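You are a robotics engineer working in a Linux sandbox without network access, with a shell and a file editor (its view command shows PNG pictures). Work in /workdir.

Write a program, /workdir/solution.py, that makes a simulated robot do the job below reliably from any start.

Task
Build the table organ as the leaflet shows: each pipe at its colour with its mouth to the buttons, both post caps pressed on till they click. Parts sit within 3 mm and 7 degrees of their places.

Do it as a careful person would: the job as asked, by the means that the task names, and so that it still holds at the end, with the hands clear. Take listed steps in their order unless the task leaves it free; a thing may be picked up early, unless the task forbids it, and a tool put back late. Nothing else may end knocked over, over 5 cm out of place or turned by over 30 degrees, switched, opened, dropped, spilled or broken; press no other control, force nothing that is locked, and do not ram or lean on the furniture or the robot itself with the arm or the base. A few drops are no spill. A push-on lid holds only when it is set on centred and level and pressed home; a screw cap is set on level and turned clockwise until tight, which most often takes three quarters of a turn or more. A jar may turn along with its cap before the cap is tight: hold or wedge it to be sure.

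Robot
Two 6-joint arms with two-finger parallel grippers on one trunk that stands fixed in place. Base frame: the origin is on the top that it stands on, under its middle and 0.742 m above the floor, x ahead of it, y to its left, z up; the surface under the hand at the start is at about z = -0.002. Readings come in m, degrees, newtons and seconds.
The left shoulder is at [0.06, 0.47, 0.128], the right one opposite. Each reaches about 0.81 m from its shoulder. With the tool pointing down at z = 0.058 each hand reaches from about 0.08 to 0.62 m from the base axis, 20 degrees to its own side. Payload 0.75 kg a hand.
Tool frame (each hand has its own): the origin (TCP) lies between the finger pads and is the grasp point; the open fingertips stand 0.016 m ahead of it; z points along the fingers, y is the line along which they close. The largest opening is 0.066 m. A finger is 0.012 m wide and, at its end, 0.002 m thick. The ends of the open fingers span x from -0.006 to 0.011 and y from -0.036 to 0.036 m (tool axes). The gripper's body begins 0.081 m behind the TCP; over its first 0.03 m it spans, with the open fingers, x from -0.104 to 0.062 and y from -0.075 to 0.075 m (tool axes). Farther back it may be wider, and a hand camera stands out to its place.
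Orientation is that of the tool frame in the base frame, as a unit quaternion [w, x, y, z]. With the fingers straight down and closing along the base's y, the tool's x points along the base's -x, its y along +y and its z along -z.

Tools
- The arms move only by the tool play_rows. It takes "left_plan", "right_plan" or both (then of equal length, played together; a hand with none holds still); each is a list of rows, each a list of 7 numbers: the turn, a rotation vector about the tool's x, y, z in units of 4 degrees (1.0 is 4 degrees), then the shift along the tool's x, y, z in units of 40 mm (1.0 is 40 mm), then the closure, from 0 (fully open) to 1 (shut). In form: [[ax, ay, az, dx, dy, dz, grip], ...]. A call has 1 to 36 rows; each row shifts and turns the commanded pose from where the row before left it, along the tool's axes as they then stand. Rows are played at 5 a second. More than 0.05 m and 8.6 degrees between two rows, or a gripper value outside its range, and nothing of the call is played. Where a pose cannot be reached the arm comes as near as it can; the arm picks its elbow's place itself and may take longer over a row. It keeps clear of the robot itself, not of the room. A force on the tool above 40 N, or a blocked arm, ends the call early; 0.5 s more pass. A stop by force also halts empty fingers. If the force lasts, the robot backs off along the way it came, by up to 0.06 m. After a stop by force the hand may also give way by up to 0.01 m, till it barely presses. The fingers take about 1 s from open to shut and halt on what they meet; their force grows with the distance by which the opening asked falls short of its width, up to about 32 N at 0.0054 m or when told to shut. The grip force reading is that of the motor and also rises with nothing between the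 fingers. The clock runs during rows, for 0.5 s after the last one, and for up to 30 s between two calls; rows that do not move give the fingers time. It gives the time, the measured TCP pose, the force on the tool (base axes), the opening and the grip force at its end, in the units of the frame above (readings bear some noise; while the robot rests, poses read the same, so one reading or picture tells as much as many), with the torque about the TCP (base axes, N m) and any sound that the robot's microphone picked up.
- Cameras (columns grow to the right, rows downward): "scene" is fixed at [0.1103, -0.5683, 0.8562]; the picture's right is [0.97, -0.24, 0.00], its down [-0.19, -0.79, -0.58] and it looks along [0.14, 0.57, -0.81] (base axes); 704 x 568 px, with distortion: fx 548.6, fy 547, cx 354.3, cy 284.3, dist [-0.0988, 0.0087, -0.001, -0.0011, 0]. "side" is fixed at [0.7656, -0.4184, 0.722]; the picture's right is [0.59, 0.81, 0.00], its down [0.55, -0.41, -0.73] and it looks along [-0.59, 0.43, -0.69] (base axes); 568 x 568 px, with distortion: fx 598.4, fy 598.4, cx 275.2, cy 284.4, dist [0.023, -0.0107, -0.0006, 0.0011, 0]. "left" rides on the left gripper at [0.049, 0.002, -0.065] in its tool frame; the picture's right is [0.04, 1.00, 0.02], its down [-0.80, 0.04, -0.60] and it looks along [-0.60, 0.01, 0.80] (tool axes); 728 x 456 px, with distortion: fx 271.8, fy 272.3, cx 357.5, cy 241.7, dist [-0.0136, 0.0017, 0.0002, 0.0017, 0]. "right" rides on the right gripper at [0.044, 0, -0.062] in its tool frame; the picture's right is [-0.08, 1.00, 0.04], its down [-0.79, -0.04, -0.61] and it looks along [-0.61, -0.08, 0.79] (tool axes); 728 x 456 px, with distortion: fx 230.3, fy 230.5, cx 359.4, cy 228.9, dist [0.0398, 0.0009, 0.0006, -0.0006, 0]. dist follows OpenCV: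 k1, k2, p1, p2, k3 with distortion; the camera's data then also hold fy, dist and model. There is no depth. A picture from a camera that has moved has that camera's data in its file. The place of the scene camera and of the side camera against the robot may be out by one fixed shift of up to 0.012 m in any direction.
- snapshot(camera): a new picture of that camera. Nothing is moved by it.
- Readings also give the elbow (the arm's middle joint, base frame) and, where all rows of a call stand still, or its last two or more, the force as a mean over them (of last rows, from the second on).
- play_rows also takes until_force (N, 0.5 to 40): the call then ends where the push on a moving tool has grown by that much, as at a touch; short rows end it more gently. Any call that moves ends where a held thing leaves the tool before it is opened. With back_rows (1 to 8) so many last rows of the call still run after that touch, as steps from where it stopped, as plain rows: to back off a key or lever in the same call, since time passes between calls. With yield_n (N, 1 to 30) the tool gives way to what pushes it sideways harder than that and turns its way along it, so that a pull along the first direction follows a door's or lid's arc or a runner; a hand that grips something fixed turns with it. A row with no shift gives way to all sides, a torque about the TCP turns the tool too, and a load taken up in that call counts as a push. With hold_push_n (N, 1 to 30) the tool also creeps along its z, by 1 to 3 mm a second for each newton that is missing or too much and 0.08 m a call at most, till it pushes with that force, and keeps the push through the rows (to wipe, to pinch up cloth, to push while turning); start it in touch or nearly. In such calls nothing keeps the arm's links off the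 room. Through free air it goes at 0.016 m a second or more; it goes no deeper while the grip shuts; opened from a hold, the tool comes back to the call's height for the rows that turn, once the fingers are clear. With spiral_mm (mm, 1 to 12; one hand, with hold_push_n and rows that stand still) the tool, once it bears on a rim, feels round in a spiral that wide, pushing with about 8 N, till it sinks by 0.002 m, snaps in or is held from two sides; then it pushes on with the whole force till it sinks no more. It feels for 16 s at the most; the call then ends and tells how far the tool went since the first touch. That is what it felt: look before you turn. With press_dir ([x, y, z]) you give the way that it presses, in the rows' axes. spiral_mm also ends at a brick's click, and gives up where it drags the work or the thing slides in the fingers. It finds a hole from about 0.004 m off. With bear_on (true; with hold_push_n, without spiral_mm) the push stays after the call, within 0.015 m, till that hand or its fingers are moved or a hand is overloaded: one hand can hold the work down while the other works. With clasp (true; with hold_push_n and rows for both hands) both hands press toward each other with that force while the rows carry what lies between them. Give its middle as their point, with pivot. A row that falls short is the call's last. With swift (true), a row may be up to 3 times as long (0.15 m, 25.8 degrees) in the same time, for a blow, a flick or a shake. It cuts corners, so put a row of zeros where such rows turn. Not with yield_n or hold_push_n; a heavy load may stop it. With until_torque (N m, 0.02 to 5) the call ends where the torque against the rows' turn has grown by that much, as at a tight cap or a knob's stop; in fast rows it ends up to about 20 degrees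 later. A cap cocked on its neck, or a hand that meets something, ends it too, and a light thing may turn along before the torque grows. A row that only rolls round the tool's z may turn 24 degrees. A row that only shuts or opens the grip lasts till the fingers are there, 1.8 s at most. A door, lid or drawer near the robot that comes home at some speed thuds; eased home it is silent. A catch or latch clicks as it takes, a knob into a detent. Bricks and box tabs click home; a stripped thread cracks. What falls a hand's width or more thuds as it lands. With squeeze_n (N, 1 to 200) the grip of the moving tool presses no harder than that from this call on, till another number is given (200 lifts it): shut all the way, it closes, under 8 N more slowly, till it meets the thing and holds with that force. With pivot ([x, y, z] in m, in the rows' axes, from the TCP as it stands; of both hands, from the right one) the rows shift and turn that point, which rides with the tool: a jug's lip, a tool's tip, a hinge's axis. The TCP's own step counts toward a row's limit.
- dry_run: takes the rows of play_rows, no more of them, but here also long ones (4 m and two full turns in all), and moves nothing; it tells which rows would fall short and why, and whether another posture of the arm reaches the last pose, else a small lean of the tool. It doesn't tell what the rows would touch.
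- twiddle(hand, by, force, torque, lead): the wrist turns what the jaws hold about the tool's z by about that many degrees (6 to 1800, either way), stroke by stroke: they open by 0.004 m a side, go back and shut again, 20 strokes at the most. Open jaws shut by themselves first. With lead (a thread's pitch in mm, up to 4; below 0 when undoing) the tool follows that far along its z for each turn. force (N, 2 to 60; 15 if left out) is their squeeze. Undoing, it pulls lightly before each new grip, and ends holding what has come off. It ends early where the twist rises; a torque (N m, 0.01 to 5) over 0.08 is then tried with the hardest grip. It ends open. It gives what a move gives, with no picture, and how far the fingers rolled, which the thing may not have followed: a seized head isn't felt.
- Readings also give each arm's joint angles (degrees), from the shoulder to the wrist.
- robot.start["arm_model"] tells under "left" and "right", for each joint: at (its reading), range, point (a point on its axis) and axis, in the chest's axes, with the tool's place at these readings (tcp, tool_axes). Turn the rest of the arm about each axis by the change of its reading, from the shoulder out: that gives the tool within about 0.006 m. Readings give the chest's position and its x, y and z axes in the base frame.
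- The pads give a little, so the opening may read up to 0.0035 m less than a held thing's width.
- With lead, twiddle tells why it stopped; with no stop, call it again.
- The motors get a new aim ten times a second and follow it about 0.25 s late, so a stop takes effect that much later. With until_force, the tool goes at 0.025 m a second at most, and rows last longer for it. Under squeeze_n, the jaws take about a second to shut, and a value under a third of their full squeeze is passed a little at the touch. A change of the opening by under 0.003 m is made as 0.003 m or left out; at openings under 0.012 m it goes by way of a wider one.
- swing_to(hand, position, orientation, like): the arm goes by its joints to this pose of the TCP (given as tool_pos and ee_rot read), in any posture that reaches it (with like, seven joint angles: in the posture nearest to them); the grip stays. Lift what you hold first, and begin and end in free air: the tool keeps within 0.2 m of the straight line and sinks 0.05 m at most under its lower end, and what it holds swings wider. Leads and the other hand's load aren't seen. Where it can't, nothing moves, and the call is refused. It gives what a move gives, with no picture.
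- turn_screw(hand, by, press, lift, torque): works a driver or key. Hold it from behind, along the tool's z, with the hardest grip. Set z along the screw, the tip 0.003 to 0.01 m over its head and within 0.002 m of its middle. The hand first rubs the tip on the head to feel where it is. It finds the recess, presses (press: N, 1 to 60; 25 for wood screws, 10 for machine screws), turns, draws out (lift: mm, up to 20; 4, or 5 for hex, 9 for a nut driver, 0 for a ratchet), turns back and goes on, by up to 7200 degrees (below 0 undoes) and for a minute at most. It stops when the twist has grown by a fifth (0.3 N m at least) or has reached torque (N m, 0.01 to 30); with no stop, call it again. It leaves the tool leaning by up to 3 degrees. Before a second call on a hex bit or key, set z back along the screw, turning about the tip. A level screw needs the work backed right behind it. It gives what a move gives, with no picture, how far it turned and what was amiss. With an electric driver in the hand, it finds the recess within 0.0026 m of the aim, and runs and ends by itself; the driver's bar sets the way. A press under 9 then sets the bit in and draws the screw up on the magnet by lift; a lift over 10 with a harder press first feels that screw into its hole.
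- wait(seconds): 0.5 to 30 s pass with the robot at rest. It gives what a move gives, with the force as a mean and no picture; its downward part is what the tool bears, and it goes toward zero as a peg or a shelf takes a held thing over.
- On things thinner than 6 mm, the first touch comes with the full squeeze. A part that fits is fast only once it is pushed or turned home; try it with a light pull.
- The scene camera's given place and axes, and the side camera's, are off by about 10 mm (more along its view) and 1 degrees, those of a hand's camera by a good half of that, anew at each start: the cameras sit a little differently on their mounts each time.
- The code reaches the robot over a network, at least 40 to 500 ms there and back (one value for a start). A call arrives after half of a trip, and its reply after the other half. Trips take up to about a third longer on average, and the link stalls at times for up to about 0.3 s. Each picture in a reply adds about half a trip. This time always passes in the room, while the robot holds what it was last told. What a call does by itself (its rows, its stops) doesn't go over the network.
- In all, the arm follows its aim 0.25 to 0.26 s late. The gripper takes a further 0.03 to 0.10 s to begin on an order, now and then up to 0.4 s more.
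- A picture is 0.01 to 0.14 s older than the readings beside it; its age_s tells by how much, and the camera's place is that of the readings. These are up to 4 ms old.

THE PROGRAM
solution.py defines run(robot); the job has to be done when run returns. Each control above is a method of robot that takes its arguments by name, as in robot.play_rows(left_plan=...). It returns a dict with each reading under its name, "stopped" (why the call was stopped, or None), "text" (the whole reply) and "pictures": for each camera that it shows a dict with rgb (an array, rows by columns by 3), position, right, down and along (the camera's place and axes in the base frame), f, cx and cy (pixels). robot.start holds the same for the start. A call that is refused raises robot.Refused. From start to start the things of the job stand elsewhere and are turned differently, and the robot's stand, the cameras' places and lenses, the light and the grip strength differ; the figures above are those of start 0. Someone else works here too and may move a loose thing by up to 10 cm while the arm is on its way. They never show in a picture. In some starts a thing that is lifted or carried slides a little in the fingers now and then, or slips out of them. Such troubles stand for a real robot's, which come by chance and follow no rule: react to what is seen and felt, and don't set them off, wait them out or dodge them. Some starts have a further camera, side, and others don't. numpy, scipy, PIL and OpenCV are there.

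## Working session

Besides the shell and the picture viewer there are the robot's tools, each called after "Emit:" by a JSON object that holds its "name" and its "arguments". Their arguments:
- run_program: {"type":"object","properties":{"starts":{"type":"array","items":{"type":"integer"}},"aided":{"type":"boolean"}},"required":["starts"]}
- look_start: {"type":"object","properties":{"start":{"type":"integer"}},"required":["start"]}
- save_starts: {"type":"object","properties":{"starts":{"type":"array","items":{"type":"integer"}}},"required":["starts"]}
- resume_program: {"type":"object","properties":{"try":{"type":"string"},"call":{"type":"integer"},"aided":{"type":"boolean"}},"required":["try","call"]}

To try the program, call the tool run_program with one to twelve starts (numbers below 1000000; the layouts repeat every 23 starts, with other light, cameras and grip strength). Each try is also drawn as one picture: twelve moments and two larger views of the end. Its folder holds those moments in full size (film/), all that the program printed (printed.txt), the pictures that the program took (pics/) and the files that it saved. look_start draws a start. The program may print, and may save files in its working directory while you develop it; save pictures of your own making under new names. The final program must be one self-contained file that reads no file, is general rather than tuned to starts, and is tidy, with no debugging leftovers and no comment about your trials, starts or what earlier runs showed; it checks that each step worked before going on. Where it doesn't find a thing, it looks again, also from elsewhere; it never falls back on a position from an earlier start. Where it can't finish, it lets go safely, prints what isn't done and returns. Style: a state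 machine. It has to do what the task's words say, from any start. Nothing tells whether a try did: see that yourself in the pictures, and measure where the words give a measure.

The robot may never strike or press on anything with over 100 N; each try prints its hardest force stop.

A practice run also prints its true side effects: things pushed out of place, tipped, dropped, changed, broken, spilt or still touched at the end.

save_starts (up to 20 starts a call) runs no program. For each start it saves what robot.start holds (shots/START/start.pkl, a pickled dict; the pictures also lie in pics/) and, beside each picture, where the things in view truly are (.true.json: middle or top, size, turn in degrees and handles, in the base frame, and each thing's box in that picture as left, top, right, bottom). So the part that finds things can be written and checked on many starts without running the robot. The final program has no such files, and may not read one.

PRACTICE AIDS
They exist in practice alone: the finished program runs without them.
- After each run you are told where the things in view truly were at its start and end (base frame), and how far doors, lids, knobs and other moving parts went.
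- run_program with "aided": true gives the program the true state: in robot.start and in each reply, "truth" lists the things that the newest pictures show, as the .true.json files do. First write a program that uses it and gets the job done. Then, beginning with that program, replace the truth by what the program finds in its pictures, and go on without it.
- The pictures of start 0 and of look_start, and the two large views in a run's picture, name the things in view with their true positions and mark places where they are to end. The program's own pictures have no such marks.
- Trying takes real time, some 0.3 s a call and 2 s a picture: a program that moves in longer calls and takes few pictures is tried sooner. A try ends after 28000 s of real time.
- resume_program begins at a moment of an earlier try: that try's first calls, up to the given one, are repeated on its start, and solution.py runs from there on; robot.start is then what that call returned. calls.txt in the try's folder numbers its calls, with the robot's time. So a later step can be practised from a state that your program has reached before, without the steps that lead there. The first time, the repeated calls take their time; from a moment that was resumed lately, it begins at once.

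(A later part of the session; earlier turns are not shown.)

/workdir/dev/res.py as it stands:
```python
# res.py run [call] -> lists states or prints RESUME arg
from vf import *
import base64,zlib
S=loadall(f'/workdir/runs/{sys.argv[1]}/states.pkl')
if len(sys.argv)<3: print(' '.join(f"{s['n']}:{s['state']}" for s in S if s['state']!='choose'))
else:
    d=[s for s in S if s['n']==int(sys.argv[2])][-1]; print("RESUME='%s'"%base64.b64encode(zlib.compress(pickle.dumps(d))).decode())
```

```bash
cd /workdir && cat src/65_find.py src/60_fit.py src/70_crew.py; cat dev/off.py
```

```text
# ---------------------------------------------------------------- finding loose parts

BLOB_SIZES = 1.4 * 1.5 ** np.arange(7)
FIELD = np.array([(-400, -560, -60), (200, 560, 200)])


def plausible(scene, part, points, screens, upright):
    """Whether the badge of a part at rest can be at these points."""
    local, gaps = carry(inverse(scene.mat), points), screens.gaps(points)
    inside = np.all((local > FIELD[0]) & (local < FIELD[1]), 1) & (gaps > 4)
    inside &= (local[:, 0] < 100 * scene.scale) | (np.abs(local[:, 1]) > 330 * scene.scale)
    if upright:
        return inside & (np.abs(points[:, 2] - scene.ground(points) - part.badge[2]) < (8 if part.round else 15))
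    if part.round:
        return inside & (np.minimum(screens.gaps(points - 9 * Z), screens.gaps(points - 16 * Z)) < 1)
    return inside & (gaps < 90)


def badge_places(scene, part, views, screens, upright):
    """Places where the views agree on a patch of the part's colour and size, the likeliest first."""
    layers, points, far = [], [np.zeros((1, 3))], 410 if part.round else 520
    for view in views:
        mask = view.mask(part.colour)
        for badge in scene.badges_like(part):
            if view.depth(badge) > 30:
                radius = int(7 * view.focal[0] / view.depth(badge))
                cv2.circle(mask, (view.project(badge) / 2).astype(int).tolist(), radius, 0, -1)
        layers.append(np.array([blurred(mask, size) - blurred(mask, 2.2 * size) for size in BLOB_SIZES]))
        best = layers[-1].max(0)
        peaks = np.argwhere((best == cv2.dilate(best, np.ones((9, 9)))) & (best > 0.15))
        if len(peaks):
            rays = view.rays(2 * peaks[np.argsort(-best[tuple(peaks.T)])[:25], ::-1] + 0.5)
            points.append(np.vstack(view.eye + np.geomspace(50, far, 160)[:, None, None] * rays))
    points = np.vstack(points)
    points = points[plausible(scene, part, points, screens, upright)]
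    sums, counts = np.zeros(len(points)), np.ones(len(points))
    for view, layer in zip(views, layers):
        shown = view.shows(points, screens) & (norm(points - view.eye) < far)
        columns, rows = (view.project(points[shown]) / 2 + 0.25).astype(int).T
        sizes = 2.6 * view.focal[0] / view.depth(points[shown])
        sums[shown] += layer[np.abs(np.log(sizes[:, None] / BLOB_SIZES)).argmin(1), rows, columns]
        counts[shown] += 1
    scores = sums / counts
    while len(scores) and scores.max() > 0.12:
        point = points[scores.argmax()]
        yield point
        scores[norm(points - point) < 20] = 0


def resting_poses(scene, part, badge, upright):
    """The ways in which a part can stand, or else lie, with its badge at this place."""
    azimuths = np.arange(0, 360, 12 if part.kind == "pipe" else 30) * DEG + turn_of(scene.mat)[2]
    height, leans = badge[2] - scene.ground(badge), []
    if part.round or -14 < height - part.badge[2] < 18:
        leans += [(azimuth, 0.0) for azimuth in (azimuths[:8] if part.kind == "pipe" else [0.0])]
    if not upright and part.round:
        leans += [(0.0, np.pi)] + [(azimuth, (90 if part.kind == "cap" else 85) * DEG) for azimuth in azimuths]
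    if not upright and part.kind == "pipe" and height < 90:
        for azimuth in azimuths:
            rise = badge[2] - 8 - scene.ground(badge - 0.7 * part.badge[2] * heading(azimuth))
            leans.append((azimuth, np.pi / 2))
            if abs(rise) > 12:
                leans.append((azimuth, np.arccos(min(rise / part.badge[2], 1))))
    return [pose(badge, spin_z(azimuth) @ spin_y(lean)) @ pose(-part.badge) for azimuth, lean in leans]


def patch_middle(part, view):
    """The middle of the patch of a part's colour next to where its badge is expected."""
    badge, mask = carry(part.pose, part.badge), view.mask(part.colour)
    rings = lathe([(13 * share ** 0.5, 0) for share in np.linspace(0.03, 1, 12)], 24)
    pixel, disc = view.project(badge), np.vstack(rings)[:, :2] * view.focal[0] / max(view.depth(badge), 30)
    for _ in range(8):
        pixel = pixel + np.average(disc, 0, view.sample(mask, pixel + disc) + 0.02)
    return pixel


def tumbled_poses(scene, part, view):
    """The ways in which a small part can rest with its badge where this view shows its colour."""
    pixel = patch_middle(part, view)
    badge = view.eye + view.rays(pixel)[0] * norm(carry(part.pose, part.badge) - view.eye)
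    levels = scene.ground(badge) + np.array([part.shape.width / 2, part.badge[2]])[:1 if part.kind == "cap" else 2]
    badges = [badge] + [view.on_level(pixel, level)[0] for level in levels if abs(level - badge[2]) > 4]
    return [frame for near in badges if norm(near - badge) < 45 for frame in resting_poses(scene, part, near, False)]


def on_post(scene, frame):
    """A pose of the rack, shifted by the least that puts one of its ends on a post."""
    ends = scene.scale * POST_Y * np.array([Y, -Y])
    shifts = np.vstack(carry(scene.chest, ends)[:, None] - carry(frame, ends)) * (1, 1, 0)
    return pose(min(shifts, key=norm)) @ frame


def rack_poses(scene, part, views):
    """Where the rack's outline fits the views best, lying flat on the mat, on the chest or on a post."""
    xs, ys = (np.arange(*FIELD[:, n], 2.5) for n in range(2))
    top, found = part.shape.points[part.shape.points[:, 2] > part.shape.length - 0.1], []
    for level in (MAT_LEVEL + 8, MAT_LEVEL, 0, POST_SHOULDER - 14, POST_SHOULDER + 4):
        frame = scene.chest @ pose(scene.scale * level * Z)
        plans = [view.plan(frame @ pose(part.shape.length * Z), xs, ys) for view in views]
        edges = sum(valid * np.minimum(norm(np.dstack(np.gradient(np.log(colours + 12), axis=(0, 1)))), 0.25)
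                    for colours, valid in plans) / (0.5 + sum(valid for _, valid in plans))
        edges = blurred(edges, 0.5) - blurred(edges, 3)
        for yaw in np.arange(-90, 90, 2) * DEG:
            cells = np.round((top @ spin_z(yaw).T)[:, :2] / 2.5).astype(int)
            half = np.abs(cells).max(0) + 4
            drawing = np.zeros(2 * half + 1)
            drawing[tuple((cells + half).T)] = 0.2
            score, cell = best_match(edges, blurred(drawing, 0.8) - blurred(drawing, 3))
            guess = frame @ pose((*(FIELD[0, :2] + 2.5 * cell), 0), spin_z(yaw))
            found.append((score, on_post(scene, guess) if level > 0 else guess))
    return [guess for _, guess in sorted(found, key=lambda entry: -entry[0])[:5]]


def nearest_views(views, points, screens, count=3):
    shares = [view.shows(points, screens).mean() / norm(view.eye - points.mean(0)) for view in views]
    return [views[n] for n in np.argsort(shares)[::-1][:count] if shares[n] > 0]


def coloured_share(part, frame, views, screens, colour=None):
    """How much of the part's badge has its colour, or a given one, in these views."""
    if part.kind == "rack":
        return 0.5
    points, seen = carry(frame, part.badge + skin(column(8 if part.kind == "pipe" else 4, (-4, 4)), 4)), [0.0] * 2
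    for view in views:
        shares = view.sample(np.float32(view.colours[colour or part.colour]), view.project(points))
        seen += list(shares[view.shows(points, screens)])
    return np.mean(seen)


def colour_lead(part, frame, views, screens):
    """By how much a pipe's own colour outweighs that of any other pipe on its tip."""
    rivals = set(PIPES) - {part.colour, "white"} if part.kind == "pipe" else ()
    shares = [coloured_share(part, frame, views, screens, colour) for colour in (part.colour, *rivals)]
    return shares[0] - max(shares[1:], default=0)


def evidence(part, frame, support, views, screens):
    """How well outline and colour together bear out a pose."""
    lead = colour_lead(part, frame, views, screens)
    return (support + 0.2 * lead) * (lead > 0.15) * (support > part.sure - (0.07 if part.round else 0.15))


def best_fit(part, guesses, views, screens, rng):
    """The best of the guesses as the first view shows it, and its support in all of them."""
    def fitted(guess, view):
        spreads = leeway(3.5, 7 if part.kind == "cap" else 4)
        return Fit(part.shape, guess, pose(carry(guess, part.badge)), spreads, view, screens).search(rng).refine()

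    fits, rated = [fitted(guess, view) for guess in guesses for view in views[:1]], []
    fits = [fit for fit in fits if fit.count * len(views) > 20 and fit.view.scene.bears(part, fit.pose)]
    for fit in sorted(fits, key=lambda fit: -fit.support)[:5]:
        each = [fit] + [fitted(fit.pose, view) for view in views[1:]]
        rated.append((fit.pose, np.average([one.support for one in each], weights=[one.count + 1 for one in each])))
    return max(rated, key=lambda entry: entry[1], default=(np.eye(4), 0.0))


def candidates(scene, part, views, screens, upright):
    """Places where the part may be, each with the poses that it may have there."""
    if part.kind == "rack":
        yield from ((carry(guess, part.shape.skin), [guess] * 3) for guess in rack_poses(scene, part, views))
        return
    badges = list(itertools.islice(badge_places(scene, part, views, screens, upright), 15 if upright else 6))
    if part.kind == "pipe":
        toes = [scene.at(x, y, MAT_LEVEL) for x, y in POCKETS]
        leads = np.array([colour_lead(part, pose(toe), views, screens) for toe in toes])
        badges = [toes[n] + part.badge for n in np.argsort(-leads) if leads[n] > 0.05] + badges
    for badge in badges:
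        yield badge + 7 * part.round * np.array([X, Y, Z, -X, -Y, -Z]), resting_poses(scene, part, badge, upright)


def detect(scene, part, views, upright, ruled_out, rng):
    """The pose of a loose part that these views show, or None."""
    screens, taken = Obstacles(scene.solids([part])), [*scene.badges_like(part), *ruled_out]
    best, most = None, 0.58
    for points, guesses in candidates(scene, part, views, screens, upright):
        nearest = nearest_views(views, points, screens)
        frame, support = best_fit(part, guesses, nearest, screens, rng)
        score = evidence(part, frame, support, nearest, screens)
        body = carry(frame, np.linspace(part.shape.middle, part.badge, 5))
        if score > most and screens.gaps(body).mean() > 2 and all(norm(body[-1] - badge) > 17 for badge in taken):
            best, most = frame, score + 0.03
            if score > (0.85 if part.kind == "rack" else 0.73) or part.kind == "pipe":
                break
    return best


def mouth_points(scene, frame, face):
    """Three points on a face of a pipe where its mouth would be and three above, and the way that it faces."""
    side = frame @ turn(face * np.pi / 2 * Z)
    points = [(-10, y, MOUTH + z) for z in (0.4, 10) for y in (-3.5, 0, 3.5)]
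    return carry(side, scene.scale * np.array(points)), -side[:3, 0]


def over_rim(scene, points):
    """The points, raised a little where the rim of a pocket would only just seem to hide them."""
    return points + np.clip(scene.chest[2, 3] + 2 - points[:, 2:], 0, 9) * Z


def mouth_shade(scene, frame, face, view):
    """How bright the darkest slot near a mouth's place is, against the wood above it and beside it."""
    grid = [[(-10, y, MOUTH + z) for y in (-4, 0, 4, -8.5, 8.5)] for z in range(-9, 12)]
    pixels = view.project(carry(frame @ turn(face * np.pi / 2 * Z), scene.scale * np.array(grid)))
    shades = view.sample(view.rgb, pixels).mean(-1) + 1
    bands = shades[:-2] + shades[1:-1] + shades[2:]
    slots = bands[:-7, :3].max(1)
    return np.min(slots / bands[7:, :3].mean(1) + slots / bands[:-7, 3:].mean(1)) / 2


def note_mouth(scene, part, frame, view, screens):
    """Adds what a view shows of the four faces of a pipe to the votes on where its mouth is."""
    for face in range(4):
        points, facing = mouth_points(scene, frame, face)
        way = view.eye - points[1]
        if facing @ unit(way) > 0.25 and view.shows(over_rim(scene, points), screens).all():
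            weight = facing @ unit(way) * (150 / norm(way)) * (3 if part.carrier else 1)
            vote = weight * np.clip((0.68 - mouth_shade(scene, frame, face, view)) / 0.18, -1, 1)
            part.votes[face] = np.clip(part.votes[face] + vote, -6, 6)
# ---------------------------------------------------------------- fitting shapes to pictures

class Fit:
    """Fits a shape to the edges in a view. The guess may be off by a twist in the pivot frame."""

    def __init__(self, shape, guess, pivot, spreads, view, screens):
        self.shape, self.guess, self.pivot, self.spreads = shape, guess, pivot, spreads
        self.view, self.screens = view, screens
        self.change, self.support, self.count, self.covariance = np.zeros(6), 0.0, 0, np.diag(spreads ** 2)

    @property
    def motion(self):
        return self.pivot @ twist(self.change * self.spreads) @ inverse(self.pivot)

    @property
    def pose(self):
        return self.motion @ self.guess

    def outline(self):
        """The pixels of the shape's edges, their normals, their motion as the pose changes, and their variances."""
        view, axes = self.view, self.pivot[:3, :3].T[:, None]
        points, ways = self.shape.edges(self.pose, view.eye)
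        shown = view.shows(points, self.screens)
        points, pixels = points[shown], view.project(points[shown])
        along = unit(view.project(points + 0.01 * ways[shown]) - pixels)
        motions = np.concatenate([axes + 0 * points, np.cross(axes, points - carry(self.motion, self.pivot[:3, 3]))])
        shifts = view.project(points + 1e-3 * motions * self.spreads[:, None, None]) - pixels
        return pixels, along[:, ::-1] * (1, -1), 1e3 * shifts, 0.4 + (0.35 * view.focal[0] / view.depth(points)) ** 2

    def search(self, rng, trials=500):
        """Finds the pose roughly, by ever narrower random trials."""
        scatter, distances = np.eye(6), self.view.edge_distances
        for _ in range(5):
            pixels, normals, shifts, _ = self.outline()
            if len(pixels) < 6:
                break
            steps = np.vstack([np.zeros(6), rng.normal(size=(trials, 6)) @ np.linalg.cholesky(scatter).T])
            some = rng.permutation(len(pixels))[:150]
            moves = np.tensordot(steps, shifts[:, some], 1)
            cells = (pixels[some] + 0.5 + moves).astype(int)
            directions = np.round(np.arctan2(normals[some, 1], normals[some, 0]) * 12 / np.pi).astype(int) % 12
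            index = np.ravel_multi_index((directions, cells[..., 1], cells[..., 0]), distances.shape, "clip")
            merits = 1 / (1 + (np.arange(256) / (4 + 1.2 * np.abs((moves[:50] * normals[some]).sum(-1)).mean())) ** 2)
            scores = merits[distances.ravel()[index]].mean(1) - 0.004 * np.square(self.change + steps).sum(1)
            best = steps[np.argsort(-scores)[:20]]
            self.change = self.change + best[0]
            scatter = 0.1 * scatter + 0.45 * (best - best[0]).T @ (best - best[0]) / len(best)
        return self

    def refine(self):
        """Settles the pose on the nearest edges; support is the share of the outline that they bear out."""
        for reach in (3, 2, 1.5, 1.5):
            pixels, normals, shifts, variances = self.outline()
            self.support, self.count = 0.0, len(pixels)
            if self.count < 6:
                break
            offsets, step = self.view.edge_offsets(pixels, normals, reach), np.zeros(6)
            seen = np.isfinite(offsets)
            terms, offsets = (shifts * normals).sum(-1).T[seen], offsets[seen]
            for width in np.geomspace(0.8 * reach, 0.4 * reach, 4):
                weights = (1 + ((offsets - terms @ step) / width) ** 2) ** -1.5 / variances[seen]
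                firmness = terms.T * weights @ terms + np.eye(6)
                step = np.linalg.solve(firmness, terms.T * weights @ offsets - self.change)
            self.change = self.change + step
            self.support = np.exp(-np.square(offsets - terms @ step)).sum() / (self.count + 6)
            self.covariance = np.linalg.inv(firmness) * np.outer(self.spreads, self.spreads)
        return self


def sight(shape, guess, pivot, spreads, view, screens, rng):
    """The best of several fits, of which one starts right from the guess."""
    fits = [Fit(shape, guess, pivot, spreads, view, screens) for _ in range(4)]
    for fit in fits[1:]:
        fit.search(rng)
    return max((fit.refine() for fit in fits), key=lambda fit: fit.support - 0.006 * fit.change @ fit.change)
# ---------------------------------------------------------------- moving and looking

class Crew:
    """Both arms at work in the scene."""

    def __init__(self, robot):
        self.link = Link(robot)
        self.link.call("wait", seconds=1.0)
        self.arms = [Arm(self.link, side) for side in ("left", "right")]
        self.scene = Scene(self.arms)
        self.calibration = Calibration(self.scene)
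        self.rng = np.random.default_rng(0)

    def margin(self, arm):
        return 17 if self.calibration.count(arm) >= 6 else 50

    def route(self, arm, goal, margin):
        obstacles = self.scene.obstacles(arm)
        route = find_route(arm, arm.joints, goal, obstacles, margin, self.rng)
        if route or not arm.load:
            return route
        first, last = (way_out(arm, q, obstacles, margin) for q in (arm.joints, goal))
        route = find_route(arm, first[-1], last[-1], obstacles, margin, self.rng)
        return route and first[:-1] + route + last[-2::-1]

    def go(self, arm, goal):
        """Takes an arm to a posture; an idle other arm makes way."""
        other = self.scene.other(arm)
        if not other.load and arm.gap(goal, arm.opening, Obstacles(other.solids()), arm.cargo) < 12:
            self.park(other)
        route = self.route(arm, goal, self.margin(arm))
        if not route and not other.load:
            self.park(other)
        route = route or self.route(arm, goal, self.margin(arm)) or self.route(arm, goal, self.margin(arm) / 2)
        if not route:
            raise NoWay(f"no free way for the {arm.side} arm")
        arm.travel(route)

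    def park(self, arm):
        goal = arm.solve(hand_down((270, arm.sign * 340, 260), -arm.sign * 45 * DEG, 15 * DEG))
        if span(goal, arm.joints) > 40:
            route = self.route(arm, goal, self.margin(arm)) or self.route(arm, goal, self.margin(arm) / 3)
            if not route:
                raise NoWay(f"no free way back for the {arm.side} arm")
            arm.travel(route)

    def snap(self, arm):
        return View(arm, self.link.picture(arm.side), self.scene)

    def look(self, arm, points, choices, avoid=(), without=(), enough=0.9):
        """Pictures these points from the best of the choices (cost, direction, distance); gives one view or none."""
        scene, points, now = self.scene, np.reshape(points, (-1, 3)), arm.joints
        hands = [*avoid, *(scene.other(arm).solids() if scene.other(arm).load else [])]
        screens = Obstacles(scene.solids([arm.load, *without]) + hands)
        obstacles = Obstacles(scene.solids([arm.load]) + scene.keep_out() + hands)
        options = [(cost + span(q, now) / 500, q) for cost, direction, distance in choices
                   for q in viewpoints(arm, points.mean(0), direction, distance)]
        best, least = None, np.inf
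        for cost, q in sorted(options, key=lambda option: option[0]):
            if cost >= least:
                break
            if arm.gap(q, WIDEST, obstacles) > 12:
                share = arm.share_seen(q, points, screens)
                cost += 6 * max(0.0, 1 - share / enough)
                if share > 0 and cost < least:
                    best, least = q, cost
        if best is not None:
            with suppress(NoWay):
                self.go(arm, best)
                arm.set_fingers(WIDEST)
                return [self.snap(arm)]
        return []

    def find_chest(self, arm):
        """Looks down from several places until the chest is recognised."""
        for x, y, pitch in ((300, 55, 10), (270, 40, 3), (330, 90, 14), (260, -30, 14), (300, 170, 10), (220, 30, 0)):
            place = hand_down((x, arm.sign * y, 255), 0, pitch * DEG)
            goal = arm.reach(about(place[:3, 3], -arm.sign * (12 if y > 0 else 25) * DEG * X) @ place)
            if goal is not None:
                self.go(arm, goal)
                if self.calibration.add(self.snap(arm)):
                    return True
        return False

    def study_chest(self, arm, count, distances):
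        """Looks at the chest in postures as different as can be."""
        scene = self.scene
        obstacles, screens = scene.obstacles(arm), Obstacles(scene.solids())
        holes = carry(scene.chest, scene.scale * CHEST_HOLES + Z)
        options = [q for azimuth, elevation, distance, y in
                   itertools.product(range(0, 360, 45), (42, 60, 80), distances, (-40, 40))
                   for q in viewpoints(arm, scene.at(-35, y, 0), heading(azimuth * DEG, elevation * DEG), distance)]
        options, weights = np.array(options), np.array([2.5, 1.5, 1.5, 1, 1, 0.7])
        known = [view.read_joints for view, _, _ in self.calibration.sightings if view.arm is arm] or [arm.joints]
        novelty, chosen = norm((options[:, None] - known) * weights).min(1), []
        while len(chosen) < count and novelty.max() > 0:
            q = options[novelty.argmax()]
            novelty[novelty.argmax()] = 0
            if arm.gap(q, WIDEST, obstacles) > self.margin(arm) + 5 and arm.share_seen(q, holes, screens) > 0.7:
                chosen.append(q)
                novelty = np.minimum(novelty, norm((options - q) * weights))
        while chosen:
            self.go(arm, chosen.pop(int(np.argmin(span(np.array(chosen), arm.joints)))))
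            self.calibration.add(self.snap(arm))
from vf import *
def trace_ns():
    ns=dict(lib.__dict__); s=open('/workdir/dev/trace.py').read()
    exec(s[s.index('def tw'):s.index('FITS=')]+s[s.index('def restore'):s.index('def enter')],ns); return ns
NS=trace_ns(); gd=NS['gd']; tw=NS['tw']
def at(run,n):
    """Builder as it was at call n (a state's start)"""
    S=loadall(f'/workdir/runs/{run}/states.pkl'); d=[s for s in S if s['n']<=n][-1]; R=Replay(run); b=Builder(R); NS['restore'](b,d)
    b.link.state=next(r for _,_,r in R.L[:n+1][::-1] if isinstance(r,dict) and 'left_tool_pos' in r); b.d=d
    if d.get('part') is not None: b.part=b.scene.parts[d['part']]; b.goal=d['goal']
    else: b.choose()
    return b
def loc(b,p): return (carry(inverse(b.scene.chest),p)/b.scene.scale).round()
```

```bash
cd /workdir && ./sb 030_start93; ./py dev/res.py 030_start93 | head -40
```

```text
== 030_start93 233 430.5 cpu 62.54 Not done: rack, left cap, right cap, green pipe, yellow pipe, orange pipe, red pipe, teal pipe, blue pipe, purple pipe, white pipe, button 4, button 3, button 2, button 1, button 5, button 6, button 7, button 8
126   DROP dark rack at [-100.97 7.77 144.08] [0.01 0.01 1. ]
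128   SETBACK play the right arm was stopped: the held thing left the tool
145   SETBACK chain no way was found to bring the dark rack to its seat
145   SETBACK chain no way was found to bring the dark rack to its seat
145   SETBACK chain no way was found to bring the dark rack to its seat
145   SETBACK pick the dark rack cannot be taken where it is
152   SETBACK chain no way was found to bring the dark rack to its seat
152   SETBACK chain no way was found to bring the dark rack to its seat
152   SETBACK chain no way was found to bring the dark rack to its seat
152   SETBACK pick the dark rack cannot be taken where it is
159   SETBACK chain no way was found to bring the dark rack to its seat
159   SETBACK chain no way was found to bring the dark rack to its seat
159   SETBACK chain no way was found to bring the dark rack to its seat
159   SETBACK pick the dark rack cannot be taken where it is
166   SETBACK chain no way was found to bring the dark rack to its seat
166   SETBACK chain no way was found to bring the dark rack to its seat
166   SETBACK chain no way was found to bring the dark rack to its seat
166   SETBACK pick the dark rack cannot be taken where it is
173   SETBACK chain no way was found to bring the dark rack to its seat
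173   SETBACK chain no way was found to bring the dark rack to its seat
173   SETBACK chain no way was found to bring the dark rack to its seat
173   SETBACK pick the dark rack cannot be taken where it is
180   SETBACK chain no way was found to bring the dark rack to its seat
180   SETBACK chain no way was found to bring the dark rack to its seat
180   SETBACK chain no way was found to bring the dark rack to its seat
180   SETBACK pick the dark rack cannot be taken where it is
187   SETBACK chain no way was found to bring the dark rack to its seat
187   SETBACK chain no way was found to bring the dark rack to its seat
187   SETBACK chain no way was found to bring the dark rack to its seat
187   SETBACK pick the dark rack cannot be taken where it is
194   SETBACK chain no way was found to bring the dark rack to its seat
194   SETBACK chain no way was found to bring the dark rack to its seat
194   SETBACK chain no way was found to bring the dark rack to its seat
194   SETBACK pick the dark rack cannot be taken where it is
201   SETBACK chain no way was found to bring the dark rack to its seat
201   SETBACK chain no way was found to bring the dark rack to its seat
201   SETBACK chain no way was found to bring the dark rack to its seat
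201   SETBACK pick the dark rack cannot be taken where it is
208   SETBACK chain no way was found to bring the dark rack to its seat
208   SETBACK chain no way was found to bring the dark rack to its seat
208   SETBACK chain no way was found to bring the dark rack to its seat
208   SETBACK pick the dark rack cannot be taken where it is
84:survey 116:pick 124:plan 125:present 128:recover 136:find 145:pick 145:recover 152:pick 152:recover 159:pick 159:recover 166:pick 166:recover 173:pick 173:recover 180:pick 180:recover 187:pick 187:recover 194:pick 194:recover 201:pick 201:recover 208:pick 208:recover 215:review 231:finish
```

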